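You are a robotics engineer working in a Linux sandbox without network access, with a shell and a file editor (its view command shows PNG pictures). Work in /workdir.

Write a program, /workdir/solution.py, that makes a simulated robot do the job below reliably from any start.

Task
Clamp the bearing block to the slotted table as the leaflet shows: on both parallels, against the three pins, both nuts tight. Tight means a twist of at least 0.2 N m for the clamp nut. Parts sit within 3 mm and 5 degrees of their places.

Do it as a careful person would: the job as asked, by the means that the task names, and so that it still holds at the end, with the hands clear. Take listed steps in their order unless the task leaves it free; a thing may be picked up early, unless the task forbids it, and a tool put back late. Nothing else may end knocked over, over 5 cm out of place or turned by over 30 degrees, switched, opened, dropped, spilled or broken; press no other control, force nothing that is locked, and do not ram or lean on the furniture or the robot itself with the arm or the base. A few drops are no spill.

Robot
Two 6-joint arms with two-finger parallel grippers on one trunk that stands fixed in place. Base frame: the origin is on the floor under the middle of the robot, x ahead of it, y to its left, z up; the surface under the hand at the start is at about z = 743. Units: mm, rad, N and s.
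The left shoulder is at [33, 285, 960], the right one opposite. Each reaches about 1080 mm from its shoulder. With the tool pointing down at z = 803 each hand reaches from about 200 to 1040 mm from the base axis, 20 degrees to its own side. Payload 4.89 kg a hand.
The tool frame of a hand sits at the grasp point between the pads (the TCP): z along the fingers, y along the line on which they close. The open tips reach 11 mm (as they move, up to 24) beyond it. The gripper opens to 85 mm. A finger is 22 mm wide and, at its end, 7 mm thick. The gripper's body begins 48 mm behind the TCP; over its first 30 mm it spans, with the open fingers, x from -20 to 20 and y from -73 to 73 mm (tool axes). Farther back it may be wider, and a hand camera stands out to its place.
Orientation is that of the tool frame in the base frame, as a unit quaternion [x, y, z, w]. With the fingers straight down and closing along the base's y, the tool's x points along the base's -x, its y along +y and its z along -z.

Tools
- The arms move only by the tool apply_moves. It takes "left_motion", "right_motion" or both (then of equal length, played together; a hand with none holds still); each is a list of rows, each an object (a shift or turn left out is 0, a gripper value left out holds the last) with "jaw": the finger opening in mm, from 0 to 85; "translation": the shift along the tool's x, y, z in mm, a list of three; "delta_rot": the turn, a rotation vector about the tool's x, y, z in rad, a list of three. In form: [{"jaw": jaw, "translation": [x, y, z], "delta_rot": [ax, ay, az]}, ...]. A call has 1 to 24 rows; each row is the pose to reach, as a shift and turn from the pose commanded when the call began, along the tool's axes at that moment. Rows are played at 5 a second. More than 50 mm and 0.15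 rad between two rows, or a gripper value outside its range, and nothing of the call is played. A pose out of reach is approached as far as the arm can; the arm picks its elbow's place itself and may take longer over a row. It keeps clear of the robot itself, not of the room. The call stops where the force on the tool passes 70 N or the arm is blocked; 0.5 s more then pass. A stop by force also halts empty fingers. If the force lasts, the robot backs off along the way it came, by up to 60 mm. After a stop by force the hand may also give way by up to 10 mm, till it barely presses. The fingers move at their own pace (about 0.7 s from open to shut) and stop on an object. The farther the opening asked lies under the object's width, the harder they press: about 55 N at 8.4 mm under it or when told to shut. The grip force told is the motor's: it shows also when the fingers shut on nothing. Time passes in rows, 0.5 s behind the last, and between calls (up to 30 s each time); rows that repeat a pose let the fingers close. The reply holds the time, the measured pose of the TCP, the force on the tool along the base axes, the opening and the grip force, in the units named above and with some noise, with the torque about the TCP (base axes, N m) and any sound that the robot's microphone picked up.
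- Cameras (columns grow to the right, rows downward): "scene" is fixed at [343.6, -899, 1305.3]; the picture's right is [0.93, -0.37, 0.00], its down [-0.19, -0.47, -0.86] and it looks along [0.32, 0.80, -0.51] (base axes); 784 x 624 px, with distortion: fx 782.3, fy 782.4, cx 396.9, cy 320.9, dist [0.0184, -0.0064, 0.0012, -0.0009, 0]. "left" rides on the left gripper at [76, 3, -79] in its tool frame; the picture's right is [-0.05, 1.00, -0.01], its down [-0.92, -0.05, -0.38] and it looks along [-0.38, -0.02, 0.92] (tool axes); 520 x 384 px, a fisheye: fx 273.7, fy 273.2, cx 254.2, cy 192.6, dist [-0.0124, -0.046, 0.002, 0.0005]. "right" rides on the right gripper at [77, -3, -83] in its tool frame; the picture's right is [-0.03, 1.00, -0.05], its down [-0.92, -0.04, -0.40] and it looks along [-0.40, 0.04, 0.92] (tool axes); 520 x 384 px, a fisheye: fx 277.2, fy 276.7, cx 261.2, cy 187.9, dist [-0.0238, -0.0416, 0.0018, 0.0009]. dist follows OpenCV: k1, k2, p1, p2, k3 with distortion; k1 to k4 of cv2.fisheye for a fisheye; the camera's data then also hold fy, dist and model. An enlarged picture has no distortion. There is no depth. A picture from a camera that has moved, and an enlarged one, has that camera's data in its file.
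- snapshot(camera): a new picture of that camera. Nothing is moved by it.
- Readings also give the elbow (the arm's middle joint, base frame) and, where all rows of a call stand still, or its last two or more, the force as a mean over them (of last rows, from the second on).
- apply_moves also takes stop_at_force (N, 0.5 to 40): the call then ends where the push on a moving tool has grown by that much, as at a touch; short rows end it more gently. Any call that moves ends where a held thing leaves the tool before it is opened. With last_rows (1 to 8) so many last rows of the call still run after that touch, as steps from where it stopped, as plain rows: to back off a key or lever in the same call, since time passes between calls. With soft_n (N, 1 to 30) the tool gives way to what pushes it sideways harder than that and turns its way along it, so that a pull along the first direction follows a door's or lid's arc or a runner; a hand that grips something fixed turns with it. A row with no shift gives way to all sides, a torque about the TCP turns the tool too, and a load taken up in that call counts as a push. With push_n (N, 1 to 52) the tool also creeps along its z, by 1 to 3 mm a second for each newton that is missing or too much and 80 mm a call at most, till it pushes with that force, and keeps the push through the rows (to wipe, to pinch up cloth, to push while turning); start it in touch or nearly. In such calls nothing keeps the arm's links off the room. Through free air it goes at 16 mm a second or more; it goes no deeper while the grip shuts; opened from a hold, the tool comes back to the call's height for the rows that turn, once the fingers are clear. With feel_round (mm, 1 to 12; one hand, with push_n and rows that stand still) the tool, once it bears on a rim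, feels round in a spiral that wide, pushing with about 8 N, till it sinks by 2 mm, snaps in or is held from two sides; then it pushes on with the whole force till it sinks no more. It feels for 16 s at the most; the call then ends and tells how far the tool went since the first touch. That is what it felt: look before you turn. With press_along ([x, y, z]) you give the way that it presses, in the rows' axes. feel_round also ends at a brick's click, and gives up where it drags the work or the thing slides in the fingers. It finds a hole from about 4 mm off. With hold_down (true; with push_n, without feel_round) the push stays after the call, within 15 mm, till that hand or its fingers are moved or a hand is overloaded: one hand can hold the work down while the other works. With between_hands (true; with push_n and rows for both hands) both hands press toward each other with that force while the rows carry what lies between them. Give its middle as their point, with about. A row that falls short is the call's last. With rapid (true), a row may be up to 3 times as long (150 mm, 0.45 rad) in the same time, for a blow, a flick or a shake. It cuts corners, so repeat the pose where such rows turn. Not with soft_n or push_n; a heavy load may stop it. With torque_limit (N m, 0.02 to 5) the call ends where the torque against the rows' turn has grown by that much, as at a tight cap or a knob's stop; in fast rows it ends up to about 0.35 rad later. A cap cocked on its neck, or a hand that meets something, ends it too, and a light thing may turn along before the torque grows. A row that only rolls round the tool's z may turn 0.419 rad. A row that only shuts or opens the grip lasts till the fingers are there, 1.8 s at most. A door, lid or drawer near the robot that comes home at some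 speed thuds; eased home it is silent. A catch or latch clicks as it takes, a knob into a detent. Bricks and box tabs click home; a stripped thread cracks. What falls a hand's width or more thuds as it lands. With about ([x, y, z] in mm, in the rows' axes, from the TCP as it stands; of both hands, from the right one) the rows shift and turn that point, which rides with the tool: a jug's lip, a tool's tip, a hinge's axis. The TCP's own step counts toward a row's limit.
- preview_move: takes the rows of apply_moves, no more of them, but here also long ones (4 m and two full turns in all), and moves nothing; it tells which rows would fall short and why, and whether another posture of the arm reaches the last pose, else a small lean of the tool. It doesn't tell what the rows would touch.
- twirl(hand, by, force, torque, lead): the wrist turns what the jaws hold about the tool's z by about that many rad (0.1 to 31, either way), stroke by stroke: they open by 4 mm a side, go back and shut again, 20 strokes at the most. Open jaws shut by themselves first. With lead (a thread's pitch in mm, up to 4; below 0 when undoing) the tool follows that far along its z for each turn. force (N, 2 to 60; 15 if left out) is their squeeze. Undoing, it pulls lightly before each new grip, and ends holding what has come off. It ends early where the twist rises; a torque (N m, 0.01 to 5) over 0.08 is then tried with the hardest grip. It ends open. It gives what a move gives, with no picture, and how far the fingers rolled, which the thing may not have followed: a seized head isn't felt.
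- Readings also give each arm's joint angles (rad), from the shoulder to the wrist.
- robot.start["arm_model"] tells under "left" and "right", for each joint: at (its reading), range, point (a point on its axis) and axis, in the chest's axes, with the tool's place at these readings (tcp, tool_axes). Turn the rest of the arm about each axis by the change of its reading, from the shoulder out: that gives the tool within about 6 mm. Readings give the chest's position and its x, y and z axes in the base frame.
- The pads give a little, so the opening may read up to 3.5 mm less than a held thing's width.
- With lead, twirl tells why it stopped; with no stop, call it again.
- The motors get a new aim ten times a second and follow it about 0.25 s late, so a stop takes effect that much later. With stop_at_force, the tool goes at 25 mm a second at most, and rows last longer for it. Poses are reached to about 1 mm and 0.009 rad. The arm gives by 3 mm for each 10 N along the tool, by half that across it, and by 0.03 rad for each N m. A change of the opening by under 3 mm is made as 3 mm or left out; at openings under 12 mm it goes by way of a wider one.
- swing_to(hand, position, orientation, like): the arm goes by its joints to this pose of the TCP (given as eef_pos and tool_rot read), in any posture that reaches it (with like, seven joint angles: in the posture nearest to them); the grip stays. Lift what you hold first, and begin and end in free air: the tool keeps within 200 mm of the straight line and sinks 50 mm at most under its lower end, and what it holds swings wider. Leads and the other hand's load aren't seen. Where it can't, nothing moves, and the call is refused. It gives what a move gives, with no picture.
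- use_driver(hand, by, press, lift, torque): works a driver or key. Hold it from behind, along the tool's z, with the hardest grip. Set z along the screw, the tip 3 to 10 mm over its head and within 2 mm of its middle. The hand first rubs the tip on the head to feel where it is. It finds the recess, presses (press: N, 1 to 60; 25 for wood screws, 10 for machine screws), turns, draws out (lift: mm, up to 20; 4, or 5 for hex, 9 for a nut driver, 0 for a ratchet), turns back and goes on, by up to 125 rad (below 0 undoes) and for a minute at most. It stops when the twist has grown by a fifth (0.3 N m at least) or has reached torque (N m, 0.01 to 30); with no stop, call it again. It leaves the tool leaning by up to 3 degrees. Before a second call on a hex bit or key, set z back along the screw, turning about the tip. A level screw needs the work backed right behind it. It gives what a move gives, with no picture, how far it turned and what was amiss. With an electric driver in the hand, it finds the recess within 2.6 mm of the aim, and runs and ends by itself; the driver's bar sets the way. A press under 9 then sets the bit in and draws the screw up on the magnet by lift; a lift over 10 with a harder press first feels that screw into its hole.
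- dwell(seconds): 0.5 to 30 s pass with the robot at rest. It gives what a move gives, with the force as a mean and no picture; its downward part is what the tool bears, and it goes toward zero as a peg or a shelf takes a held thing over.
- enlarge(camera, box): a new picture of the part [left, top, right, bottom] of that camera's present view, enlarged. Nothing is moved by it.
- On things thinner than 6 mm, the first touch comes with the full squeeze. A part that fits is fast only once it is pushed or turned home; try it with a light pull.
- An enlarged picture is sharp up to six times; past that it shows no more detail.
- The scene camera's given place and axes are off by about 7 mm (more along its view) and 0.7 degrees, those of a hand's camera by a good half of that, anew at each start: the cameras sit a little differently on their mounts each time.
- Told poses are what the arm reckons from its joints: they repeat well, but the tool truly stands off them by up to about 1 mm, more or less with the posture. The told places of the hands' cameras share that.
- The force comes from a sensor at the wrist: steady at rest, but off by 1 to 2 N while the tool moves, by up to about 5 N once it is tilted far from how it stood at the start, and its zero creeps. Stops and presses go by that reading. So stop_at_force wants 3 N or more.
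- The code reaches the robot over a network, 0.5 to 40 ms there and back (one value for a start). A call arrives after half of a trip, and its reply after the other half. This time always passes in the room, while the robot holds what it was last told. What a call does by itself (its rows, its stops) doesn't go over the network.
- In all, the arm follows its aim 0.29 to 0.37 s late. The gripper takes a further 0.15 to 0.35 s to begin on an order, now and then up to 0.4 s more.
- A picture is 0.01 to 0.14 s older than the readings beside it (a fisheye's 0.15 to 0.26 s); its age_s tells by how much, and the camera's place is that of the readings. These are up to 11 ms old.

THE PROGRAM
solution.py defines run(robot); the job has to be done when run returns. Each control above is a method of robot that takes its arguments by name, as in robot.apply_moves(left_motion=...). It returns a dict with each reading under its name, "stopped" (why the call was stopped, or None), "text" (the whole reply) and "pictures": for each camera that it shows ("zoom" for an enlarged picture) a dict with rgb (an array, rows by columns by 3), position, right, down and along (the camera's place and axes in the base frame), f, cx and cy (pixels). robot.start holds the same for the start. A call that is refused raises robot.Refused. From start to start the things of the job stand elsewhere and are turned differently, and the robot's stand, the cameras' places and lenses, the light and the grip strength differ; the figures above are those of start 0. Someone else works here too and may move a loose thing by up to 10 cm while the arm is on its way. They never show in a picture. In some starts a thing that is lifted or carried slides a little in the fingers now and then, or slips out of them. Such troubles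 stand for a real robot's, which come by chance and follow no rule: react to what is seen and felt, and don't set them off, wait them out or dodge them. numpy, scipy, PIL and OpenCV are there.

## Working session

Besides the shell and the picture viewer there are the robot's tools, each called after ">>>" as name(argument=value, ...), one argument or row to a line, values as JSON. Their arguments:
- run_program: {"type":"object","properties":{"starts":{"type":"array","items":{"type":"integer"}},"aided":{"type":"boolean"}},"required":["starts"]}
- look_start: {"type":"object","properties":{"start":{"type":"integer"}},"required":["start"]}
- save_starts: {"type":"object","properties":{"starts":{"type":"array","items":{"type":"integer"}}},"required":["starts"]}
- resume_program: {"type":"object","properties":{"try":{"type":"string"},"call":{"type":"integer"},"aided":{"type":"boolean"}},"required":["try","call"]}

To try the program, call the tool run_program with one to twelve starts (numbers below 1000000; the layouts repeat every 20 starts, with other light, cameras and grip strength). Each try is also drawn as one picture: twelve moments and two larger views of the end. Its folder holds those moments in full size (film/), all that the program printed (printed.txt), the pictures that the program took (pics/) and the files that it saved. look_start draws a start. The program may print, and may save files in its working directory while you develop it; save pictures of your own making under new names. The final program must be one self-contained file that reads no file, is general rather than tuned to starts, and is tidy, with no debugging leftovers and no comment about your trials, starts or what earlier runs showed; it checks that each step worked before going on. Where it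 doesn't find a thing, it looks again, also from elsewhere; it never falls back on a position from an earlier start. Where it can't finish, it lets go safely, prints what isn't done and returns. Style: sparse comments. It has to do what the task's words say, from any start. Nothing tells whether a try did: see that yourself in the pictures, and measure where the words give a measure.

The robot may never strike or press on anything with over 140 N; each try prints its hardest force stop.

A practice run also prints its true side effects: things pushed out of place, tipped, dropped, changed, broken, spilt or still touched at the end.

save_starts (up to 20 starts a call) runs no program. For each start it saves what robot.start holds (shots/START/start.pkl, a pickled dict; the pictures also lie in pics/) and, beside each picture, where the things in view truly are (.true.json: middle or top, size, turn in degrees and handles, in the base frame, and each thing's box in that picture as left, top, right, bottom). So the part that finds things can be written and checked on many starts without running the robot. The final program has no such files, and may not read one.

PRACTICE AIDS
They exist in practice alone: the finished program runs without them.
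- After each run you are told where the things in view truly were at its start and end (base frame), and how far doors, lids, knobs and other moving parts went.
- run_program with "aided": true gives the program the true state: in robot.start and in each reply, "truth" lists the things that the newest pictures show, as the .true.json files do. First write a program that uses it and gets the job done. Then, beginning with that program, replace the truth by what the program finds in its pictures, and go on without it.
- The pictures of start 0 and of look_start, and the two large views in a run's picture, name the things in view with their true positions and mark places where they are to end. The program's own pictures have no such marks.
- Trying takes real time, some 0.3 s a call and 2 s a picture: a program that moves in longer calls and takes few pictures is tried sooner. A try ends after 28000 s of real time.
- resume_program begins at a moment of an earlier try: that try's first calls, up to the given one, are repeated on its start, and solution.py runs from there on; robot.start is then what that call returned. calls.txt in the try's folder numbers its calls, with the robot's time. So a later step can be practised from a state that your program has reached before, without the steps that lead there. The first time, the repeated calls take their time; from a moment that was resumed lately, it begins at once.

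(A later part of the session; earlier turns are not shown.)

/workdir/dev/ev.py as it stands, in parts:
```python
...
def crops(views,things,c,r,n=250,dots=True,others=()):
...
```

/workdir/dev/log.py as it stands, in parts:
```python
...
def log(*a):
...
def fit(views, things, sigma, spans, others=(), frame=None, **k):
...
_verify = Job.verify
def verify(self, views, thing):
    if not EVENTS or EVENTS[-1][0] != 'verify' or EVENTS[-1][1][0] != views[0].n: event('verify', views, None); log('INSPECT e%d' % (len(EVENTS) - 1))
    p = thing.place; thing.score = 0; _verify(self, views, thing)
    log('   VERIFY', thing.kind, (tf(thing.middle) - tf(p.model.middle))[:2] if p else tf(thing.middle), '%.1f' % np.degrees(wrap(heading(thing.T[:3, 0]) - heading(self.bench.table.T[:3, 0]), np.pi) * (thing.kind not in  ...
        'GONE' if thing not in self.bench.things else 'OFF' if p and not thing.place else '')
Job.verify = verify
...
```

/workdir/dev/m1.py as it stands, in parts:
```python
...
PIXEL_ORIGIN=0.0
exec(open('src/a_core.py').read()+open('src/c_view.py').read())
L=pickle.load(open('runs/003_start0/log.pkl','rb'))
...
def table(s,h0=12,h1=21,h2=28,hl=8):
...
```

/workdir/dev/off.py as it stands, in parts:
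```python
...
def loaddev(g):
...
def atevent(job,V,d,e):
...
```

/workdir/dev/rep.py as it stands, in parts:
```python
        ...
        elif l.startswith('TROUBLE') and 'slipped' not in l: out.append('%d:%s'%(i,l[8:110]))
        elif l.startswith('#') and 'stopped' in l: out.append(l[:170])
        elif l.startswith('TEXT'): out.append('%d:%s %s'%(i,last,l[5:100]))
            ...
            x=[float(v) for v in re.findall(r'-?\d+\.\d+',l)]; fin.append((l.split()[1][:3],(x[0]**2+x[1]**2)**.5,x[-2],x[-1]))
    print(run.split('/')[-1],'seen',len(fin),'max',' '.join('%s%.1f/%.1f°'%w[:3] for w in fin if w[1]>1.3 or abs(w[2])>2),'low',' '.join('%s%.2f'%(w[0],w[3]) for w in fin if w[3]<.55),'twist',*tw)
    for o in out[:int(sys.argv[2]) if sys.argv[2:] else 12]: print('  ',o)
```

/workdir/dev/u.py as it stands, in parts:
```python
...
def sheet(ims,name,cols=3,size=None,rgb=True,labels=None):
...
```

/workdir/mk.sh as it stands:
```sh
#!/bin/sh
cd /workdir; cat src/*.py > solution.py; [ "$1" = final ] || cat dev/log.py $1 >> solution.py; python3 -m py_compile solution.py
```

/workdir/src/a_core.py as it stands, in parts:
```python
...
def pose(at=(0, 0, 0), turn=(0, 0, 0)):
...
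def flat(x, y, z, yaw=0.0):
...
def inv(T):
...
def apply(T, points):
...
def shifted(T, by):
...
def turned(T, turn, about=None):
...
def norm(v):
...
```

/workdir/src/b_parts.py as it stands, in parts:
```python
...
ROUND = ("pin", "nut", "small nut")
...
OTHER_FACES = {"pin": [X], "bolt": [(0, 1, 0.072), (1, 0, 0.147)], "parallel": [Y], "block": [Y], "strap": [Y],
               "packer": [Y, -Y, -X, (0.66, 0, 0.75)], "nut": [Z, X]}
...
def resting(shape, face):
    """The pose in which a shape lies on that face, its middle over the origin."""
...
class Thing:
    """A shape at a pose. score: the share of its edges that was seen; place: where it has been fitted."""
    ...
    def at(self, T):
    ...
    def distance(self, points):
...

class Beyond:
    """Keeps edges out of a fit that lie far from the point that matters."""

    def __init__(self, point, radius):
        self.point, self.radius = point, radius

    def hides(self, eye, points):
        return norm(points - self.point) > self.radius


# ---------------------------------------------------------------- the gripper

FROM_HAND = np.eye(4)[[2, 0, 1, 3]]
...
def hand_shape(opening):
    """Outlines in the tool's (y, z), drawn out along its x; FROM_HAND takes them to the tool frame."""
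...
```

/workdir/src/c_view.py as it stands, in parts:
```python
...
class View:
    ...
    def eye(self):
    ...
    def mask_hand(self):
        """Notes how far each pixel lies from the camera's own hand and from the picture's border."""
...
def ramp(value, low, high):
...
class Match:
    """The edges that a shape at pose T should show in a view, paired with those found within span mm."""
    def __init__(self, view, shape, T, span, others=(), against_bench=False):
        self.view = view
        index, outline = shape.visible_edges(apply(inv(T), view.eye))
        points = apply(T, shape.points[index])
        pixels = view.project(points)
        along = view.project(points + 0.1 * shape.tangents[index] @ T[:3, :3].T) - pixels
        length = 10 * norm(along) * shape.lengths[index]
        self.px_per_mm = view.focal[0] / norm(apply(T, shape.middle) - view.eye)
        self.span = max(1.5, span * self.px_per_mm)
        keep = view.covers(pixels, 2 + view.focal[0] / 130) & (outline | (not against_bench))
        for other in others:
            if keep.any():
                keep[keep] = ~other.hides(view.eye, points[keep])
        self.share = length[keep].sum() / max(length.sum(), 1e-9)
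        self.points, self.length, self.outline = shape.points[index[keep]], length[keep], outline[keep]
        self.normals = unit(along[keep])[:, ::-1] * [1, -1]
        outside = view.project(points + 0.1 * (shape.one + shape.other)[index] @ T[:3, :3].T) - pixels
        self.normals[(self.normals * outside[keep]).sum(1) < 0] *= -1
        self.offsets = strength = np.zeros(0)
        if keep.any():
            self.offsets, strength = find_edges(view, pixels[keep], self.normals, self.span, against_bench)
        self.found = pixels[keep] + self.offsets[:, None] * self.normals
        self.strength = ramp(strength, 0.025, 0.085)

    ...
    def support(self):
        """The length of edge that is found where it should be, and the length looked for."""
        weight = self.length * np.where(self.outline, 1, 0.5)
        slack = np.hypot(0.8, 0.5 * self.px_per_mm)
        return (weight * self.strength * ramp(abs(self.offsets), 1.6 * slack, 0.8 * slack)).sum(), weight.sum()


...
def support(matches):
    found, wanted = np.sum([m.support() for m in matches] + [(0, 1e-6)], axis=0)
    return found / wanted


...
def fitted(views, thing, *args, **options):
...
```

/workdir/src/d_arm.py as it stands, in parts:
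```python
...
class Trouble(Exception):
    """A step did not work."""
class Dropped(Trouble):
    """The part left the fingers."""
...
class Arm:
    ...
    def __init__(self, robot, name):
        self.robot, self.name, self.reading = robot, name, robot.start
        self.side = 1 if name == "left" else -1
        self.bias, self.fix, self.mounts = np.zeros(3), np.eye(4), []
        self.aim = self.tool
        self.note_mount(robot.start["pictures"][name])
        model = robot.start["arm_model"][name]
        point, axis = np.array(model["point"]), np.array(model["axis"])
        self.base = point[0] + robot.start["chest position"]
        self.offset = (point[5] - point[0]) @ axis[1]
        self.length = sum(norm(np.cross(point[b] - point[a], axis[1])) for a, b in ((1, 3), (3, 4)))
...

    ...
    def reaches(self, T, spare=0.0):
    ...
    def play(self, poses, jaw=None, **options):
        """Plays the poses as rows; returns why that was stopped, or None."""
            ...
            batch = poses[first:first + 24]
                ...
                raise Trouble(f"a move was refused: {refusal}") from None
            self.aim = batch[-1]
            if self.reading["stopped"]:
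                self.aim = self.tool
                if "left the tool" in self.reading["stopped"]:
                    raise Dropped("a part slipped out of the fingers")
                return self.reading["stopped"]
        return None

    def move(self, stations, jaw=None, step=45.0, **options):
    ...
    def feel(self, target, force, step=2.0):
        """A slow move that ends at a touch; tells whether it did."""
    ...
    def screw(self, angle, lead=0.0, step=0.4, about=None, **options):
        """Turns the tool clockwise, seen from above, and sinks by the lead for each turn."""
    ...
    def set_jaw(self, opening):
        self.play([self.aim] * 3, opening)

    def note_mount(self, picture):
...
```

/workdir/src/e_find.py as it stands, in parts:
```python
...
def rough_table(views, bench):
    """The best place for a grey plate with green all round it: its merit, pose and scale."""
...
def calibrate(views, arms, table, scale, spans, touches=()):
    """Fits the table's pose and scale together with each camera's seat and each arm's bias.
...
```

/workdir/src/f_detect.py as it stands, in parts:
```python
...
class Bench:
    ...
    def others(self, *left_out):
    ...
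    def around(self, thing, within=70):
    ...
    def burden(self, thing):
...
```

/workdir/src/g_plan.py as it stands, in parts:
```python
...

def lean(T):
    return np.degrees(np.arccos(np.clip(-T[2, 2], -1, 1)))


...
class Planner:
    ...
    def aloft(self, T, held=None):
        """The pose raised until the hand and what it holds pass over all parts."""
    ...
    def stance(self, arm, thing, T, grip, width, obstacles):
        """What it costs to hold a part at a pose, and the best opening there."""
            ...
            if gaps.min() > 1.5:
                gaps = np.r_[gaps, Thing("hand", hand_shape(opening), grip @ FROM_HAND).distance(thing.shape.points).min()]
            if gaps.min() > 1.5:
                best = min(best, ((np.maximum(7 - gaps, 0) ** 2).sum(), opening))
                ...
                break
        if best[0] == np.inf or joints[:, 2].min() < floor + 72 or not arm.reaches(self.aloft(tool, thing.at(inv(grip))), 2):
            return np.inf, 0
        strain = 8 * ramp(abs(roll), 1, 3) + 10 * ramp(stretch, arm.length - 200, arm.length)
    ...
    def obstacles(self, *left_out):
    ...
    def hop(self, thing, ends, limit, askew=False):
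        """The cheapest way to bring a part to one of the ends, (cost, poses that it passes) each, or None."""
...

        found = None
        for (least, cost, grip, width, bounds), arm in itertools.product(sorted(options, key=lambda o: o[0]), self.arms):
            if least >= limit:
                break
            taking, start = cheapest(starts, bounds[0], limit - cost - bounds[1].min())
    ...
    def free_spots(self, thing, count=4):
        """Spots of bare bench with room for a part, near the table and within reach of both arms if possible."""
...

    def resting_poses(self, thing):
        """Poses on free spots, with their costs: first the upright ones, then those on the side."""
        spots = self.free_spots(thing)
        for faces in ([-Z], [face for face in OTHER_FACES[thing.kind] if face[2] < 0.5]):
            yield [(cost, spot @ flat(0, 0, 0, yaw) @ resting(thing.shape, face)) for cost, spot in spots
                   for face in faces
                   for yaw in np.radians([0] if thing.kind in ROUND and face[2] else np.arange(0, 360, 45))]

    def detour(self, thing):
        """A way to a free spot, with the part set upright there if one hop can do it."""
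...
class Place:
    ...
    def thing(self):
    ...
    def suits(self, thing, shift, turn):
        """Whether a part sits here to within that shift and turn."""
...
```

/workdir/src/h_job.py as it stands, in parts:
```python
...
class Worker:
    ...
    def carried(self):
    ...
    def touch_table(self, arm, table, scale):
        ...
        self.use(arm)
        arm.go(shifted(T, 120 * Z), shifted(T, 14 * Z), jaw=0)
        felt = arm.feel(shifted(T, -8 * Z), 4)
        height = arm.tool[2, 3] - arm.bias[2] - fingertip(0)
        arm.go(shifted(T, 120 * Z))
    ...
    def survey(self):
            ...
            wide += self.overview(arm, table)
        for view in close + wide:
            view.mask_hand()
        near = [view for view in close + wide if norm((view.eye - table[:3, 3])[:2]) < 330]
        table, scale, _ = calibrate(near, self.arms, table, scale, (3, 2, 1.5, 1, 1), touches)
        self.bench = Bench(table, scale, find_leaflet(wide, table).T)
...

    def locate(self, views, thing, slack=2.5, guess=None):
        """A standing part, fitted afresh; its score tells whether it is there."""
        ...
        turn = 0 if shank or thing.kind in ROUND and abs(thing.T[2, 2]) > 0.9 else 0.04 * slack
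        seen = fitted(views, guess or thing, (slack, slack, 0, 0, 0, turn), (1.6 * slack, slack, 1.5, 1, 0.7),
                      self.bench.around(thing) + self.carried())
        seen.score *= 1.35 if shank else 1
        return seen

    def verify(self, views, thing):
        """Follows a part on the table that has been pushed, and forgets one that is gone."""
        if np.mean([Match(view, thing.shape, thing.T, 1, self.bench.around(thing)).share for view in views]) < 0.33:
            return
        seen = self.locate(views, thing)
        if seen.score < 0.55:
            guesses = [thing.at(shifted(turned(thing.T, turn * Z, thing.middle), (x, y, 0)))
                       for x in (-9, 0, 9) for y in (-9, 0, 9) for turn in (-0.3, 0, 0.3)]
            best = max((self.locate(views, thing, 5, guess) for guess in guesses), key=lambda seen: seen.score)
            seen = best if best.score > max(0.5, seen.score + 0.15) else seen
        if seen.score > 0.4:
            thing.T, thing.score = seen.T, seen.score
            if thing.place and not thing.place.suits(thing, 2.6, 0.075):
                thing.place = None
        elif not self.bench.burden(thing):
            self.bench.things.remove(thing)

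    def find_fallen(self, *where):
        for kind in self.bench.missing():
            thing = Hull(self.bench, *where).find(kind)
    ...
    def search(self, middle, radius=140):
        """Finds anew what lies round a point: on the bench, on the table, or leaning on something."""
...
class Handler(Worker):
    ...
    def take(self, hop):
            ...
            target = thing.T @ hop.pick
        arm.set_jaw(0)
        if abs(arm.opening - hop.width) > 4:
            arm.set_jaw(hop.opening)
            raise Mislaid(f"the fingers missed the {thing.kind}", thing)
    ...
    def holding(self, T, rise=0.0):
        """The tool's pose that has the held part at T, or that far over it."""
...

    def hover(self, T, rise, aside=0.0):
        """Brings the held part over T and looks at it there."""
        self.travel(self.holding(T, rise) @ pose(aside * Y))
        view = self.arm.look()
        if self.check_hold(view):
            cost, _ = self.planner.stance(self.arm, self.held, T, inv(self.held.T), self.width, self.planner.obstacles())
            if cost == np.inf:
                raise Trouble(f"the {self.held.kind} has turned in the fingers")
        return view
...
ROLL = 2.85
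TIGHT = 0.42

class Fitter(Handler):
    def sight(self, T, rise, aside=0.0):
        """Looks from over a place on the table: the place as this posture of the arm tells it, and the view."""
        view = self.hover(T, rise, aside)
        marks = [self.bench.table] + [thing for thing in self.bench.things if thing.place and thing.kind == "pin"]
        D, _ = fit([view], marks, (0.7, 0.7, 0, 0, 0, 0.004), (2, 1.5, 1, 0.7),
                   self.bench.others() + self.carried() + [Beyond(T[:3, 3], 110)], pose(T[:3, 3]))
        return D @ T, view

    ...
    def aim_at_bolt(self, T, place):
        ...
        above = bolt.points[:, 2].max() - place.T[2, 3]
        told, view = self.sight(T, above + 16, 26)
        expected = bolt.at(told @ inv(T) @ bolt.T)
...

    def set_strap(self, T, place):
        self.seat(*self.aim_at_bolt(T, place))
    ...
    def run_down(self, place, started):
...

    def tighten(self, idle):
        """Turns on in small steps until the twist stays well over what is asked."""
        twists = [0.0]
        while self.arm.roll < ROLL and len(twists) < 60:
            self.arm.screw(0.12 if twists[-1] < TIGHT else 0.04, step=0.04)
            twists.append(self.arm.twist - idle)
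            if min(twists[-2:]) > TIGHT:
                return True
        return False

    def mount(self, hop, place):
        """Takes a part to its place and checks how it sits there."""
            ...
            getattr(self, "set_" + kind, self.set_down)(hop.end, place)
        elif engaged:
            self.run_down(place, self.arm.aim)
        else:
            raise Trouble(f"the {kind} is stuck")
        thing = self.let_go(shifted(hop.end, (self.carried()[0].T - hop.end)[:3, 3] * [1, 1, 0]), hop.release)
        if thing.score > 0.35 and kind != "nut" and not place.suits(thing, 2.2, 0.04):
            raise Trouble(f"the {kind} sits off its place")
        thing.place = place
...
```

```bash
cd /workdir && cat > dev/tw.py <<'E'
import sys,glob,re
for run in sorted(glob.glob('/workdir/runs/%s*'%sys.argv[1])):
    s=''
    for l in open(run+'/log.txt'):
        if l.startswith('#') and ('tighten' in l or 'TWIST' in l): s+=('|' if 'TWIST' in l else ' ')+'%d'%round(100*float(re.search(r'M(\S+)',l)[1]))
        if l.startswith('PLACED nut'): print(run[-7:],l.split(' s')[0][10:].strip(),s[:330]); s=''
E
python3 dev/tw.py 013; timeout 100 python3 -m dev.show '013_start46' 115 103 89 82; grep -n "locate bolt" runs/013_start46/log.txt | tail -8 | sed 's/  */ /g'
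```

```text
start41 [0.1 0.8] |-4 28 44 42 30 41 68 74
start41 [-0.3 -0.1] |-27 21 49 45
start43 [ 0.8 -1.2] |-41 56 44
start43 [0.3 0.2] |-25 19 45 43 45 50
start44 [-0.0 -0.2] |-27 25 16 31 36 24 35 50 40
start44 [0.3 0.3] |-25 22 38 39 32 26 34 34 45 45
start46 [-0.1  0.2] |-23 21 25 31 33 36 39 38 31 39 19 27 23 25 34 32 37 18 29 21 29 37 31 33 19 28 18 33 32 32 31 20 31 19 34 32 35 31 21 33 23 35|-25 27 37 33 22 32 17 32 33 38 35 35 35 29 25 26 24 36 36
start46 [-2.6 -0.3] |-14 23 27 32 21 34 38 26 32 25 20 23 20 31 19 32 23 22 25 7 27 28 31 30 24 37 22 36 35 32|-28 32 31 38 20 23 21 31 32 33 33 19 27 16 32 34 30 31 17 30 24 34 23 35 29 24 24 27 40 29 41 27 24 23 13 34 27 37 22 25 5 33 36 33 37 23 31 23 36|-38 24 39 41
start46 [-2.8  0.4] |-30 38 31 41 26 25 32 25 40 42
156: fit32 locate bolt d [ 0.0 -0.4 0.0] r [ 0.0 0.0 -0.0] score 0.49 at [-63.7 -0.5 47.1]
335: fit68 locate bolt d [-0.7 -0.8 0.0] r [ 0.0 0.0 -0.0] score 0.55 at [-64.0 -1.0 47.1]
357: fit75 locate bolt d [0.2 0.2 0.0] r [ 0.0 0.0 -0.0] score 0.68 at [64.1 -0.1 47.1]
379: fit82 locate bolt d [0.1 0.5 0.0] r [ 0.0 0.0 -0.0] score 0.82 at [64.4 -0.0 47.1]
399: fit89 locate bolt d [-0.4 0.7 0.0] r [ 0.0 0.0 -0.0] score 0.77 at [63.9 0.3 47.1]
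441: fit96 locate bolt d [-0.1 1.1 0.0] r [ 0.0 0.0 -0.0] score 0.78 at [63.9 0.7 47.1]
483: fit103 locate bolt d [ 0.7 -0.5 0.0] r [ 0.0 0.0 -0.0] score 0.49 at [-62.5 -0.7 47.1]
630: fit115 locate bolt d [1.5 2.5 0.0] r [ 0.0 0.0 -0.0] score 0.88 at [66.6 2.3 47.1]
```

View /workdir/v/a.png

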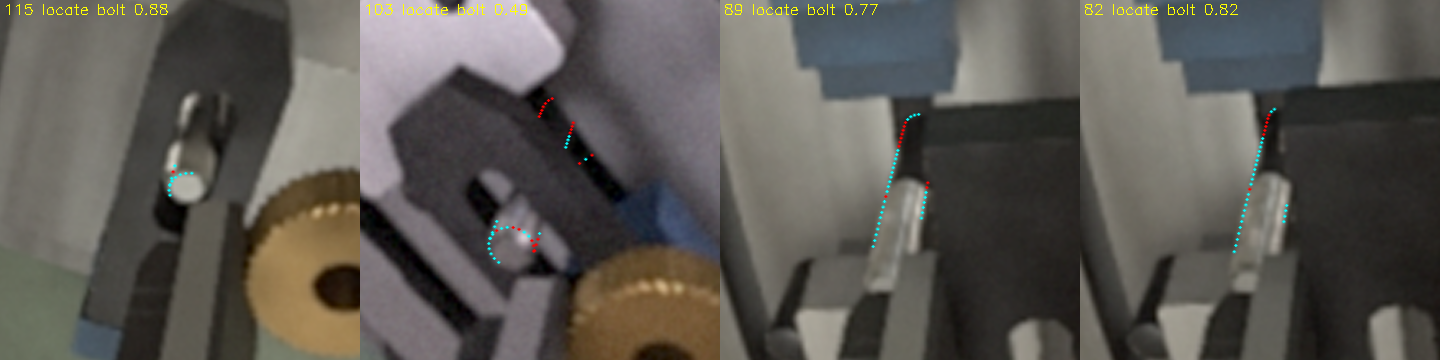

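```bash
cd /workdir && cat > dev/t20.py <<'E'
from dev.ev import *
job,V,B,d=loaddev('013_start46'); name,views,extra=atevent(job,V,d,7); ims=[]
for t in [t for t in B.things if t.kind=='bolt']:
    top=apply(t.T,[0,0,66]); print(apply(inv(B.table.T),top))
    ims+=crops(views,[t],top,16,dots=True,others=B.others())
v=V[d['fits'][115][0]]; print(apply(inv(B.table.T),v.eye))
t=max([t for t in B.things if t.kind=='bolt'],key=lambda t:apply(inv(B.table.T),t.middle)[0])
ims+=crops([v],[t]+[s for s in B.things if s.kind in('strap','block')],apply(t.T,[0,0,66]),30,others=B.others())
ims+=crops([v],[],apply(t.T,[0,0,66]),16,others=B.others())
sheet(ims,'a',6)
E
timeout 100 python3 -m dev.t20
```

```text
[64.37 -0.48 78.99]
[-63.26  -0.1   78.99]
[-19.71  -4.88 203.29]
```

View /workdir/v/a.png

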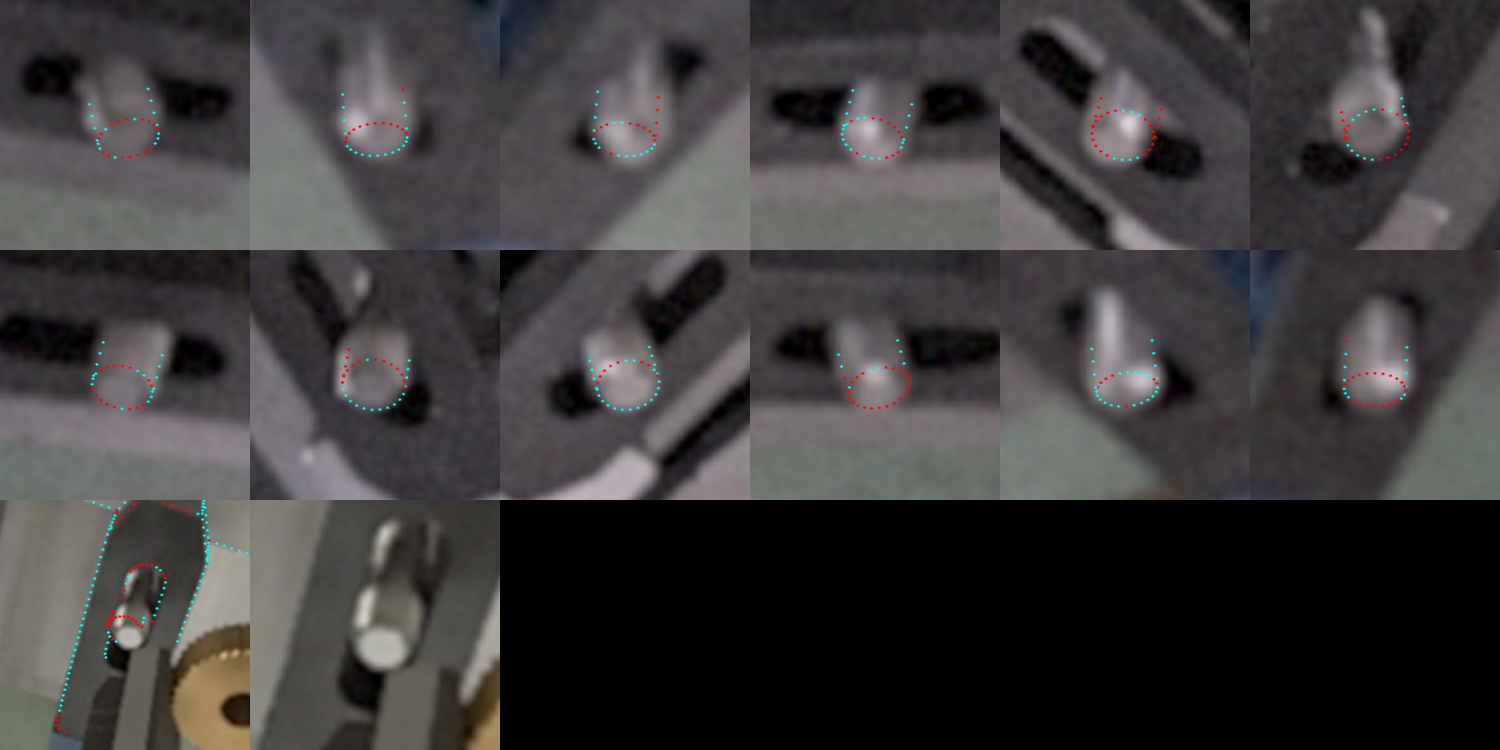

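```bash
cd /workdir && sed -n '136,200p;205,275p' runs/013_start45/log.txt | sed 's/  */ /g; s/\[ /[/g' | cut -c1-150 | grep -v "look_from"
```

```text
 fit25 locate bolt d [0.0 1.0 0.0] r [0.0 0.0 0.0] score 0.69 at [62.7 1.4 46.0]
PLACED bolt [0.2 1.4] 0.0 s0.93
TAKE bolt left cost 12 [-246.4 -8.8 33.3] -> [-62.5 -0.0 12.7] lean 0/0 open 24/24 t=229
#158 use<take r [331.3 -395.3 306.7] F [0.1 0.1 0.0] M0.00 o 23.9 
#159 take<take l [-246.6 -8.3 125.3] F [0.0 0.4 0.0] M0.01 o 23.9 
#160 take<take l 7 [-246.1 -8.3 106.0] F [-0.5 0.6 0.1] M0.01 o 23.9 
 fit26 locate bolt d [0.3 0.2 0.0] r [0.0 0.0 -0.8] score 0.77 at [-246.1 -8.6 33.3]
#162 take<take l 7 [-245.4 -8.1 68.9] F [-0.1 1.1 0.3] M0.01 o 23.9 
 fit27 locate bolt d [-0.0 0.5 0.0] r [0.0 0.0 0.2] score 0.79 at [-246.1 -8.1 33.3]
#164 set_jaw<take l [-245.4 -8.1 68.9] F [0.1 0.7 0.1] M0.00 o 7.6 
 fit28 in_hand bolt d [0.5 0.3 0.0] r [-0.0 0.0 -0.0] score 0.82 at 
#166 lift<mount l 30 [-245.7 -8.4 92.7] F [-0.2 0.0 -0.2] M-0.01 o 7.6 
#167 hover<sight l [-143.2 0.8 106.9] F [0.1 1.1 0.1] M0.01 o 7.6 
 fit29 in_hand bolt d [0.0 0.0 0.0] r [-0.0 0.0 -0.0] score 0.80 at 
 fit30 sight table d [0.0 0.4 0.0] r [0.0 0.0 -0.1] score 0.84 at 
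 fit31 set_bolt bolt d [0.1 -0.0 0.0] r [-0.0 -0.0 0.5] score 0.82 at 
#169 lower<set_bolt l 5 [-143.4 1.0 101.9] F [-0.5 0.5 -0.4] M0.00 o 7.1 TOUCH
TROUBLE the bolt does not stand on the ledge
#170 lift<recover l 12 [-143.1 1.0 104.7] F [-0.8 0.1 2.9] M0.00 o 0.0 TOUCH
#171 lift<recover l 6 [-143.2 0.6 104.8] F [-0.7 0.6 1.1] M-0.01 o 0.0 TOUCH
#172 recover<recover l 5 [-143.1 0.7 104.8] F [-0.5 0.3 1.2] M-0.01 o 0.0 TOUCH
#173 set_jaw<let_go l [-143.1 0.7 104.8] F [-0.3 0.3 0.4] M0.00 o 16.1 
#174 let_go<recover l [-143.2 0.4 152.9] F [0.2 0.4 -0.4] M0.00 o 16.1 
 fit32 locate bolt d [-0.9 -2.3 0.0] r [0.0 0.0 -9.6] score 0.37 at [-144.9 -1.8 69.2]
INSPECT e2
 VERIFY bolt [-144.9 -1.8 69.2] -9.2 v76% s0.00 GONE
 VERIFY bolt [0.7 -0.5] 0.0 v56% s0.71 
 VERIFY pin [-0.4 -0.2] 0.0 v68% s0.86 
 VERIFY pin [-0.1 -0.0] 0.0 v68% s0.80 
 VERIFY pin [-0.0 -0.3] 0.0 v69% s0.84 
HULL e3 bolt 2s bolt [-145 -1 46] up1.00 0.65
TAKE bolt left cost 10 [-144.9 -0.7 46.0] -> [-62.5 -0.0 12.7] lean 0/0 open 24/24 t=271
#189 take<take l [-144.8 -0.4 125.0] F [0.1 0.3 -0.7] M0.00 o 23.9 
#190 take<take l [-144.7 -0.4 125.1] F [-0.1 0.4 -0.7] M0.00 o 23.7 
#191 take<take l 7 [-144.5 -0.5 118.6] F [0.2 0.7 0.4] M0.00 o 23.7 
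 fit33 locate bolt d [0.7 0.7 0.0] r [0.0 0.0 1.1] score 0.73 at [-144.2 0.0 46.0]
#193 take<take l 7 [-143.2 0.4 81.4] F [-0.6 0.8 0.1] M0.01 o 23.7 
 fit34 locate bolt d [-0.2 -0.1 0.0] r [0.0 0.0 0.0] score 0.81 at [-144.4 -0.1 46.0]
#195 set_jaw<take l [-143.2 0.3 81.4] F [-0.8 0.8 0.1] M0.02 o 7.6 
 fit35 in_hand bolt d [-0.1 0.3 0.0] r [-0.0 -0.0 0.0] score 0.89 at 
#197 lift<mount l 30 [-143.0 0.1 105.4] F [-0.3 0.6 -0.3] M0.00 o 7.6 
#198 hover<sight l [-143.6 0.2 106.0] F [-0.1 0.4 -0.5] M0.00 o 7.6 
 fit36 in_hand bolt d [0.0 0.0 0.0] r [0.0 0.0 0.0] score 0.75 at 
 fit37 sight table d [0.3 0.1 0.0] r [0.0 0.0 -0.1] score 0.83 at 
 fit38 set_bolt bolt d [0.0 0.0 0.0] r [0.0 -0.0 0.2] score 0.76 at 
#200 lower<set_bolt l 5 [-143.5 0.5 86.5] F [-0.2 0.5 -0.4] M0.00 o 7.6 
#201 lower<set_bolt l 5 [-142.6 0.2 81.5] F [-0.4 0.8 0.6] M0.01 o 7.6 TOUCH
#202 set_bolt<mount l 16 [-61.3 0.9 81.4] F [2.1 1.0 0.3] M0.02 o 7.6 
#203 set_jaw<let_go l [-61.3 0.9 81.4] F [0.5 0.6 0.5] M0.01 o 23.9 
#204 let_go<mount l [-61.4 0.6 128.6] F [-0.2 -0.5 -0.9] M-0.02 o 23.9 
 fit39 locate bolt d [-0.4 -0.7 0.0] r [0.0 0.0 0.0] score 0.54 at [-62.7 -0.4 46.0]
PLACED bolt [-0.2 -0.4] 0.0 s0.73
 VERIFY pin [-0.4 -0.2] 0.0 v63% s0.83 
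 VERIFY pin [0.1 0.1] 0.0 v68% s0.79 
 VERIFY pin [0.1 -0.3] 0.0 v69% s0.82 
TAKE parallel left cost 19 [4.4 -122.9 6.8] -> [0.0 -15.6 27.3] lean 0/0 open 28/28 t=315
#219 take<take l [9.4 -105.2 134.5] F [0.4 -0.1 0.4] M0.01 o 27.6 
#220 take<take l [5.7 -123.1 125.2] F [0.0 0.5 0.0] M0.00 o 27.6 
#221 take<take l 7 [5.0 -122.7 52.4] F [0.1 0.6 -0.2] M0.01 o 27.1 
 fit40 locate parallel d [1.1 0.6 0.0] r [0.0 0.0 -0.4] score 0.98 at [5.5 -122.3 6.8]
#223 take<take l 7 [5.3 -122.2 27.9] F [0.1 1.0 0.2] M0.01 o 27.6 
 fit41 locate parallel d [-0.1 -0.0 0.0] r [0.0 0.0 0.0] score 0.97 at [5.4 -122.4 6.8]
#225 set_jaw<take l [5.3 -122.2 28.0] F [-0.2 1.2 0.2] M0.00 o 11.5 
 fit42 in_hand parallel d [0.1 0.5 0.0] r [-0.0 0.0 0.0] score 0.96 at 
#227 lift<mount l 30 [5.7 -122.0 52.2] F [-0.1 0.6 -1.4] M-0.01 o 11.5 
#228 hover<sight l [1.3 -48.0 128.1] F [-0.4 0.8 -0.5] M0.01 o 0.0 stopped in row 6 SLIPPED
 TEXT heard: thud
TROUBLE a part slipped out of the fingers
#229 set_jaw<recover l [1.6 -47.9 128.2] F [0.0 1.2 -0.2] M0.01 o 17.9 
#230 search<recover l [1.6 -47.9 128.2] F [0.4 0.9 0.1] M0.01 o 17.9 
DETECT e5 1s parallel [-10 -119 6] up0.00 0.97 missing []
INSPECT e6
 VERIFY bolt [0.9 -0.3] 0.0 v57% s0.73 
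 VERIFY bolt [-0.2 -0.3] 0.0 v55% s0.69 
 VERIFY pin [-0.1 -0.1] 0.0 v63% s0.85 
 VERIFY pin [0.2 0.1] 0.0 v68% s0.78 
 VERIFY pin [0.2 -0.2] 0.0 v69% s0.82 
TAKE parallel left cost 22 [120.4 -166.7 6.8] -> [0.0 -15.6 27.3] lean 0/0 open 28/28 t=360
#253 take<take l [121.0 -166.2 124.8] F [0.2 1.3 0.1] M0.00 o 28.1 
#254 take<take l 7 [120.9 -166.4 52.2] F [-0.1 0.3 0.5] M0.00 o 28.1 
 fit43 locate parallel d [0.3 0.9 0.0] r [0.0 0.0 -0.2] score 0.93 at [120.7 -165.8 6.8]
#256 take<take l 7 [120.9 -165.1 28.5] F [-0.2 1.1 -0.6] M0.01 o 28.1 
 fit44 locate parallel d [-0.4 -0.2 0.0] r [0.0 0.0 0.1] score 0.95 at [120.3 -166.0 6.8]
#258 set_jaw<take l [120.9 -165.1 28.5] F [-0.4 1.1 0.7] M0.01 o 11.5 
 fit45 in_hand parallel d [-0.3 0.5 0.0] r [-0.0 0.0 -0.0] score 0.90 at 
#260 lift<mount l 30 [120.7 -165.2 52.2] F [-0.1 -0.1 -1.9] M0.00 o 11.5 
#261 hover<sight l [1.1 -15.7 94.6] F [0.4 0.9 0.0] M0.01 o 0.0 stopped in row 15 SLIPPED
TROUBLE a part slipped out of the fingers
#262 set_jaw<recover l [1.1 -15.7 94.6] F [0.0 0.5 0.2] M0.01 o 17.9 
#263 search<recover l [1.2 -15.9 125.4] F [-0.1 0.7 -0.7] M0.00 o 17.9 
DETECT e7 1s parallel [-9 -119 6] up0.00 0.99 missing ['parallel']
INSPECT e8
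 VERIFY bolt [0.7 -0.4] 0.0 v56% s0.75 
 VERIFY bolt [-0.2 -0.3] 0.0 v55% s0.75 
 VERIFY pin [-0.3 -0.2] 0.0 v63% s0.86 
 VERIFY pin [-0.0 0.1] 0.0 v68% s0.79 
 VERIFY pin [-0.1 -0.1] 0.0 v69% s0.83 
HULL e9 parallel 2s parallel [9 -17 33] up-0.00 0.89
MAKEWAY e10
TAKE parallel left cost 18 [-9.5 -119.3 5.9] -> [-125.2 -170.8 5.9] lean 0/0 open 30/30 t=408
#286 take<take l [-3.5 -105.6 132.4] F [0.4 0.8 -1.1] M0.00 o 29.9 
```

```bash
cd /workdir && cat dev/ed.py && cat > dev/t21.py <<'E'
from dev.ev import *
for run in sys.argv[1:]:
    job,V,B,d=loaddev(run); name,views,extra=atevent(job,V,d,0)
    print(run,'final',B.table.T[2,3],B.scale,[a.fix[:3,3] for a in job.arms])
    for a in job.arms: a.fix=np.eye(4); a.bias=np.zeros(3)
    first=[V[0],V[1]]
    for v in views: v.mask_hand()
    _,table,scale=rough_table(first,740)
    close=views[:12]
    table,scale,score=calibrate(close,job.arms,table,scale,(16,12,9,6,4,3,2,1.5,1))
    print('  first',table[2,3],scale,score,[a.fix[:3,3] for a in job.arms])
    if run.endswith('42'):
        for v in views: v.mask_hand()
        near=[view for view in views if norm((view.eye-table[:3,3])[:2])<330]
        table,scale,score=calibrate(near,job.arms,table,scale,(3,2,1.5,1,1),[(a,742.5+28*scale) for a in job.arms])
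        print('  second',table[2,3],scale,score,[(a.fix[:3,3],a.bias) for a in job.arms])
E
timeout 280 python3 -m dev.t21 013_start42 013_start41 013_start43 013_start44 013_start45 013_start46
```

```text
def sub(p,*pairs):
    p='/workdir/'+(p if '/' in p else 'src/'+p); s=open(p).read()
    for a,b in zip(pairs[::2],pairs[1::2]):
        assert a in s,(p,a); s=s.replace(a,b)
    open(p,'w').write(s)
def cut(p,a,b,new):
    p='/workdir/'+(p if '/' in p else 'src/'+p); s=open(p).read(); i=s.index(a); j=s.index(b,i+1) if b else len(s)
    open(p,'w').write(s[:i]+new+s[j:])
013_start42 final 751.9985776871232 1.0473696131371846 [array([ 1.5 ,  7.56, -5.81]), array([  2.4 ,   3.97, -13.95])]
  first 755.7423245065703 1.0504882153104498 0.6939149989342055 [array([ 1.84,  9.31, -9.79]), array([  1.32,   5.73, -18.16])]
  second 742.5412002216752 1.0487924959845387 0.7581018405429816 [(array([2.09, 3.48, 2.57]), array([ 0.07, -0.04,  0.  ])), (array([ 2.56, -1.24, -6.41]), array([-0.07,  0.04, -0.  ]))]
013_start41 final 741.8195578732797 1.0711786606001343 [array([-0.67, -0.99, -1.61]), array([ 5.85, -0.1 ,  6.18])]
  first 741.7794455877843 1.0756847723668332 0.7357834740972012 [array([-0.79, -0.97, -2.84]), array([ 4.78, -0.2 ,  5.  ])]
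013_start43 final 730.5103139135413 0.9553165950197804 [array([-1.15,  0.76,  1.81]), array([-1.02,  2.4 , -6.39])]
  first 729.782693891478 0.9541354830177975 0.7288616656010477 [array([-1.54,  0.43,  2.73]), array([-1.15,  1.93, -5.5 ])]
013_start44 final 744.0701506391609 0.951478247569954 [array([-0.32,  0.27,  2.57]), array([ 6.34,  7.43, -4.28])]
  first 743.7725136144511 0.9464310505701518 0.6404878453531871 [array([-0.54,  0.04,  4.32]), array([ 5.8 ,  7.05, -2.6 ])]
013_start45 final 741.7102440112775 0.9767181472450914 [array([ 0.03, -4.36, -1.26]), array([1.  , 1.4 , 6.23])]
  first 741.1318033256906 0.97033262866966 0.6706329059207173 [array([-0.65, -5.8 ,  1.44]), array([0.74, 1.23, 7.91])]
013_start46 final 741.32989024585 0.9993788911459511 [array([ 0.96,  0.92, -0.23]), array([-0.47,  1.56,  0.37])]
  first 741.293598960624 0.9976832440917343 0.7139839276923697 [array([0.67, 0.87, 0.37]), array([-0.92,  1.34,  0.81])]
```

```bash
cd /workdir && cp -r src src_013 && cat > /tmp/e.py <<'E'
from dev.ed import *
cut('b_parts.py','class Beyond:','# ---------------------------------------------------------------- the gripper','''class Veil:
    """Keeps the edge points that a test picks out of a fit."""

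    def __init__(self, test):
        self.test = test

    def hides(self, eye, points):
        return self.test(points)


''')
sub('c_view.py','''        self.share = length[keep].sum() / max(length.sum(), 1e-9)
''','''        self.whole = length.sum()
        self.share = length[keep].sum() / max(self.whole, 1e-9)
''','''        """The length of edge that is found where it should be, and the length looked for."""''',
'''        """The length of edge that is found where it should be, the length looked for, and the whole length."""''',
'''        return (weight * self.strength * ramp(abs(self.offsets), 1.6 * slack, 0.8 * slack)).sum(), weight.sum()
''','''        found = weight * self.strength * ramp(abs(self.offsets), 1.6 * slack, 0.8 * slack)
        return found.sum(), weight.sum(), self.whole
''','''    found, wanted = np.sum([m.support() for m in matches] + [(0, 1e-6)], axis=0)
    return found / wanted
''','''    found, wanted, whole = np.sum([m.support() for m in matches] + [(0, 1e-6, 0)], axis=0)
    return found / max(wanted, 0.12 * whole)
''')
sub('d_arm.py','''        self.bias, self.fix, self.mounts = np.zeros(3), np.eye(4), []
''','''        self.bias, self.fix, self.mounts = np.zeros(3), np.eye(4), []
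        self.gripped = 0.0
''','''            self.aim = batch[-1]
            if self.reading["stopped"]:
                self.aim = self.tool
                if "left the tool" in self.reading["stopped"]:
                    raise Dropped("a part slipped out of the fingers")
                return self.reading["stopped"]
        return None
''','''            stopped = self.reading["stopped"]
            self.aim = self.tool if stopped else batch[-1]
            if "left the tool" in (stopped or "") or self.opening < self.gripped - 5:
                self.gripped = 0.0
                raise Dropped("a part slipped out of the fingers")
            if stopped:
                return stopped
        return None
''','''        self.play([self.aim] * 3, opening)
''','''        self.gripped = 0.0
        self.play([self.aim] * 3, opening)

    def grip(self, width):
        """Shuts the fingers; tells whether they hold something that wide."""
        self.set_jaw(0)
        self.gripped = width if abs(self.opening - width) < 4 else 0.0
        return self.gripped > 0
''')
sub('g_plan.py','''

def lean(T):''','''# The face that a part is stood on in between, where one move can't set it upright.
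HALFWAY = {"pin": X, "bolt": (0, 1, 0.072), "parallel": X, "block": X, "packer": X, "strap": -X, "nut": X}


def lean(T):''')
cut('g_plan.py','    def resting_poses','    def detour','''    def resting_poses(self, thing):
        """Poses on free spots, with their costs: first the upright ones, then those on other faces."""
        spots = self.free_spots(thing)
        for faces in ([-Z], [HALFWAY[thing.kind]], OTHER_FACES[thing.kind]):
            yield [(cost, spot @ flat(0, 0, 0, yaw) @ resting(thing.shape, face)) for cost, spot in spots
                   for face in faces
                   for yaw in np.radians([0] if thing.kind in ROUND and face[2] else np.arange(0, 360, 45))]

''')
sub('g_plan.py','''                gaps = np.r_[gaps, Thing("hand", hand_shape(opening), grip @ FROM_HAND).distance(thing.shape.points).min()]
''','''                hand = Thing("hand", hand_shape(opening), grip @ FROM_HAND)
                gaps = np.r_[gaps, hand.distance(thing.shape.points).min()]
''','''        if best[0] == np.inf or joints[:, 2].min() < floor + 72 or not arm.reaches(self.aloft(tool, thing.at(inv(grip))), 2):
''','''        if (best[0] == np.inf or joints[:, 2].min() < floor + 72
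                or not arm.reaches(self.aloft(tool, thing.at(inv(grip))), 2)):
''','''        found = None
        for (least, cost, grip, width, bounds), arm in itertools.product(sorted(options, key=lambda o: o[0]), self.arms):
''','''        found = None
        options.sort(key=lambda option: option[0])
        for (least, cost, grip, width, bounds), arm in itertools.product(options, self.arms):
''')
sub('h_job.py','''shifted(T, 14 * Z), jaw=0)
        felt = arm.feel(shifted(T, -8 * Z), 4)
''','''shifted(T, 30 * Z), jaw=0)
        felt = arm.feel(shifted(T, -30 * Z), 4)
''','''        for view in close + wide:
            view.mask_hand()
''','''        if not touches:
            raise Trouble("the table's top was not felt")
        for view in close + wide:
            view.mask_hand()
''','(3, 2, 1.5, 1, 1), touches','(3, 3, 2, 1.5, 1, 1), touches',
'''        seen = fitted(views, guess or thing, (slack, slack, 0, 0, 0, turn), (1.6 * slack, slack, 1.5, 1, 0.7),
                      self.bench.around(thing) + self.carried())
''','''        seen = fitted(views, guess or thing, (slack, slack, 0, 0, 0, turn), (1.6 * slack, slack, 1.5, 1, 0.7),
                      self.screens(thing))
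''','''    def locate(self''','''    def screens(self, thing):
        """What hides a part's edges, or lies so near them that it could be taken for them."""
        near = [other for other in self.bench.around(thing, 6) if other.kind in ("block", "packer", "strap")]
        veil = Veil(lambda points: np.any([other.distance(points) < 5.5 for other in near], axis=0))
        return self.bench.around(thing) + self.carried() + [veil]

    def locate(self''')
cut('h_job.py','    def verify','    def find_fallen','''    def verify(self, views, thing):
        """Follows a part on the table that has been pushed, and forgets one that is gone."""
        plain = np.mean([Match(view, thing.shape, thing.T, 1, self.screens(thing)).share for view in views]) > 0.3
        if not plain and thing.kind != "bolt" or thing.kind == "pin" and thing.place and thing.score > 0.6:
            return
        seen = self.locate(views, thing)
        if plain and seen.score < 0.55:
            guesses = [thing.at(shifted(turned(thing.T, turn * Z, thing.middle), (x, y, 0)))
                       for x in (-9, 0, 9) for y in (-9, 0, 9) for turn in (-0.3, 0, 0.3)]
            best = max((self.locate(views, thing, 5, guess) for guess in guesses), key=lambda seen: seen.score)
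            seen = best if best.score > max(0.5, seen.score + 0.15) else seen
        if seen.score > 0.4:
            thing.T, thing.score = seen.T, seen.score
            if plain and thing.place and not thing.place.suits(thing, 2.6, 0.075):
                thing.place = None
        elif plain and not self.bench.burden(thing):
            self.bench.things.remove(thing)

''')
sub('h_job.py','''        arm.set_jaw(0)
        if abs(arm.opening - hop.width) > 4:
''','''        if not arm.grip(hop.width):
''','''            arm.set_jaw(0)
            if abs(arm.opening - self.width) > 4:
''','''            if not arm.grip(self.width):
''','def hover(self, T, rise, aside=0.0):','def hover(self, T, rise):','self.holding(T, rise) @ pose(aside * Y)','self.holding(T, rise)',
'def sight(self, T, rise, aside=0.0):','def sight(self, T, rise):','self.hover(T, rise, aside)','self.hover(T, rise)',
'''        D, _ = fit([view], marks, (0.7, 0.7, 0, 0, 0, 0.004), (2, 1.5, 1, 0.7),
                   self.bench.others() + self.carried() + [Beyond(T[:3, 3], 110)], pose(T[:3, 3]))
''','''        far = Veil(lambda points: norm(points - T[:3, 3]) > 110)
        D, _ = fit([view], marks, (0.7, 0.7, 0, 0, 0, 0.004), (2, 1.5, 1, 0.7),
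                   self.bench.others() + self.carried() + [far], pose(T[:3, 3]))
''','''            cost, _ = self.planner.stance(self.arm, self.held, T, inv(self.held.T), self.width, self.planner.obstacles())
            if cost == np.inf:
''','''            obstacles = self.planner.obstacles()
            if self.planner.stance(self.arm, self.held, T, inv(self.held.T), self.width, obstacles)[0] == np.inf:
''')
cut('h_job.py','        told, view = self.sight(T, above + 16, 26)','    def set_strap','''        off = apply(inv(place.T), bolt.T[:3, 3]) * [place.kind == "nut", 1, 0]
        return self.sight(shifted(T, place.T[:3, :3] @ off), above + 20)[0], above

''')
cut('h_job.py','    def tighten','    def mount','''    def tighten(self, idle):
        """Turns on in small steps until the twist stays well over what is asked, or the pads can't raise it more."""
        twists = [0.0] * 3
        while self.arm.roll < ROLL and len(twists) < 60:
            self.arm.screw(0.12 if twists[-1] < 2 * TIGHT else 0.04, step=0.04)
            twists.append(self.arm.twist - idle)
            if np.mean(twists[-4:]) > TIGHT * max(1.2, 2.4 - 0.05 * len(twists)):
                return True
        return False

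''')
sub('h_job.py','TIGHT = 0.42','TIGHT = 0.2','''        elif engaged:
            self.run_down(place, self.arm.aim)
''','''        elif engaged:
            self.arm.screw(-ROLL - self.arm.roll)
            self.run_down(place, self.arm.aim)
''','''        if thing.score > 0.35 and kind != "nut" and not place.suits(thing, 2.2, 0.04):
''','''        if thing.score > 0.35 and not place.suits(thing, 2.2, 0.04):
''')
sub('dev/drop.py','rise, aside=0.0','rise',' @ pose(aside * Y)','','rise, aside)','rise)')
sub('dev/log.py',"p = thing.place; thing.score = 0; _verify(self, views, thing)","p = thing.place; T = thing.T; _verify(self, views, thing)",
"self.bench.around(thing)).share","self.screens(thing)).share","'s%.2f' % thing.score,\n","'s%.2f' % (thing.score * (thing.T is not T)),\n")
sub('dev/rep.py',"if w[3]<.55","if 0<w[3]<.55","elif l.startswith('#') and 'stopped' in l: out.append(l[:170])","elif l.startswith('#') and 'stopped' in l and 'feel_round' not in l: out.append(l[:170])")
E
python3 /tmp/e.py 2>&1 | tail -3; PYTHONPATH=. python3 /tmp/e.py; sh mk.sh
cat > dev/t22.py <<'E'
from dev.ev import *
for run in sys.argv[1:]:
    job,V,B,d=loaddev(run); print(run)
    ev=[i for i,e in enumerate(d['events']) if e[0]=='verify']
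    for e in ev[-3:] if '46' not in run else [6,7,9]:
        name,views,extra=atevent(job,V,d,e); s=''
        for t in B.things:
            if t.place and t.kind not in('parallel',):
                sh=np.mean([Match(view,t.shape,t.T,1,job.screens(t)).share for view in views]); seen=job.locate(views,t)
                o=(apply(inv(B.table.T),seen.middle)-apply(inv(B.table.T),t.place.model.middle))
                s+=' %s %.1f,%.1f v%d s%d;'%(t.kind[:3],o[0],o[1],100*sh,100*seen.score)
        print(e,s)
E
timeout 280 python3 -m dev.t22 013_start41 013_start43 013_start44 013_start46
```

```text
013_start41
5  pin -0.1,0.1 v29 s66; pin 1.0,0.5 v28 s69; pin 0.8,0.7 v31 s64; bol 0.6,0.6 v45 s75; bol 1.0,-0.8 v44 s69; blo -0.1,1.2 v96 s85; pac -0.9,0.5 v87 s85; pac -0.8,0.8 v85 s83;
6  pin 0.7,-0.5 v17 s68; pin 1.0,0.4 v28 s67; pin 0.8,0.6 v29 s63; bol 0.4,0.0 v22 s65; bol 0.8,-0.6 v20 s66; blo -0.3,1.1 v80 s84; pac -1.1,0.6 v39 s84; pac -0.8,0.7 v40 s76; str 0.2,0.3 v69 s81; str 0.4,0.3 v70 s80;
7  pin 1.0,-0.1 v17 s67; pin 1.1,0.5 v28 s70; pin 0.7,0.7 v30 s70; bol -0.1,0.5 v9 s46; bol -0.5,0.0 v8 s39; blo -0.2,1.2 v78 s83; pac -1.1,0.7 v40 s82; pac -0.8,0.8 v40 s80; str 0.1,-0.2 v49 s76; str 0.5,-0.0 v50 s74; nut -0.4,0.5 v68 s89; nut -0.1,0.4 v67 s90;
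013_start43
6  pin -0.7,-0.3 v29 s78; pin -0.1,0.4 v28 s62; pin -0.8,0.8 v30 s64; bol -1.0,-0.6 v43 s77; bol 0.1,-0.3 v45 s73; blo -0.1,0.8 v96 s86; pac 0.2,0.4 v95 s87; pac 0.4,0.3 v95 s87;
7  pin -0.8,-0.5 v17 s71; pin -0.3,0.2 v31 s62; pin -0.5,0.6 v30 s66; bol -1.2,-0.5 v20 s73; bol 0.1,-0.4 v20 s73; blo -0.2,0.7 v81 s84; pac -0.0,0.3 v48 s84; pac 0.5,0.3 v49 s84; str -0.4,-0.5 v69 s85; str -0.3,0.3 v69 s84;
8  pin -0.9,-0.7 v16 s66; pin -0.3,0.2 v30 s65; pin -0.8,0.6 v30 s69; bol 0.8,-0.4 v8 s36; bol -0.2,-0.6 v8 s38; blo -0.3,0.7 v78 s84; pac 0.1,0.3 v48 s84; pac 0.4,0.2 v48 s84; str -0.2,-0.6 v48 s77; str -0.4,-0.0 v48 s75; nut 0.8,-0.7 v68 s95; nut -0.2,-0.0 v67 s94;
013_start44
29  pin -0.0,-0.5 v35 s55; pin 0.2,-0.0 v29 s57; bol -0.6,-0.6 v44 s71; bol 1.1,-0.3 v44 s80; pac -0.1,0.4 v83 s78; pac -0.5,0.8 v84 s80; pin -0.4,-0.2 v29 s48; blo 0.4,0.9 v96 s86;
30  pin 0.2,-0.3 v20 s50; pin 0.1,-0.2 v27 s60; bol -0.7,-0.7 v19 s70; bol 1.0,-0.6 v21 s66; pac -0.1,0.5 v39 s79; pac -0.8,0.7 v37 s76; pin 0.0,-0.2 v25 s53; blo 0.3,0.8 v80 s84; str -0.3,-0.7 v69 s80; str 0.8,-0.1 v68 s81;
31  pin 0.1,-0.1 v19 s54; pin 0.1,-0.1 v27 s62; bol 0.4,-0.1 v7 s29; bol 0.4,0.2 v9 s34; pac -0.1,0.6 v39 s77; pac -0.7,0.6 v37 s74; pin -0.6,-0.1 v25 s53; blo 0.3,0.8 v78 s85; str -0.1,-0.1 v49 s70; str 0.3,-0.3 v48 s76; nut 0.4,0.2 v68 s90; nut 0.5,-0.1 v67 s92;
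013_start46
6  pin -0.4,-0.2 v17 s60; pin -0.3,0.7 v22 s57; pin -0.4,0.5 v28 s68; bol 0.7,-0.1 v20 s67; bol 0.5,-0.5 v20 s63; blo -0.7,1.4 v80 s86; pac 0.0,0.7 v43 s84; pac -0.4,-0.3 v42 s81; str -0.9,-0.5 v69 s84; str -4.0,0.7 v69 s77;
7  pin -0.4,-0.3 v17 s59; pin -0.7,0.7 v22 s51; pin -0.6,0.5 v28 s67; bol 0.7,0.4 v21 s70; bol 0.6,-0.7 v20 s65; blo -0.6,1.4 v80 s87; pac 0.1,0.8 v44 s83; pac -0.3,-0.3 v42 s79; str -0.7,-0.5 v70 s83; str -0.2,1.2 v69 s80;
9  pin -0.3,0.0 v16 s61; pin -0.0,0.8 v22 s58; pin -0.4,0.6 v27 s72; bol -2.3,-0.4 v9 s40; bol -0.2,0.1 v8 s47; blo -0.9,1.0 v77 s86; pac -0.1,0.7 v43 s81; pac -0.3,-0.3 v42 s82; str -0.7,-0.3 v48 s77; str -1.0,0.7 v48 s72; nut -0.1,0.3 v67 s91; nut -2.7,0.3 v67 s94;Traceback (most recent call last):
  File "/tmp/e.py", line 2, in <module>
    cut('b_parts.py','class Beyond:','# ---------------------------------------------------------------- the gripper','''class Veil:
    ~~~^^^^^^^^^^^^^^^^^^^^^^^^^^^^^^^^^^^^^^^^^^^^^^^^^^^^^^^^^^^^^^^^^^^^^^^^^^^^^^^^^^^^^^^^^^^^^^^^^^^^^^^^^^^^^^^^^^^^^^^^^^^^^
        """Keeps the edge points that a test picks out of a fit."""
        ^^^^^^^^^^^^^^^^^^^^^^^^^^^^^^^^^^^^^^^^^^^^^^^^^^^^^^^^^^^
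    ...<7 lines>...
    
    
    ''')
    ^^^^
  File "/workdir/dev/ed.py", line 7, in cut
    p='/workdir/'+(p if '/' in p else 'src/'+p); s=open(p).read(); i=s.index(a); j=s.index(b,i+1) if b else len(s)
                                                                     ~~~~~~~^^^
ValueError: substring not found
```

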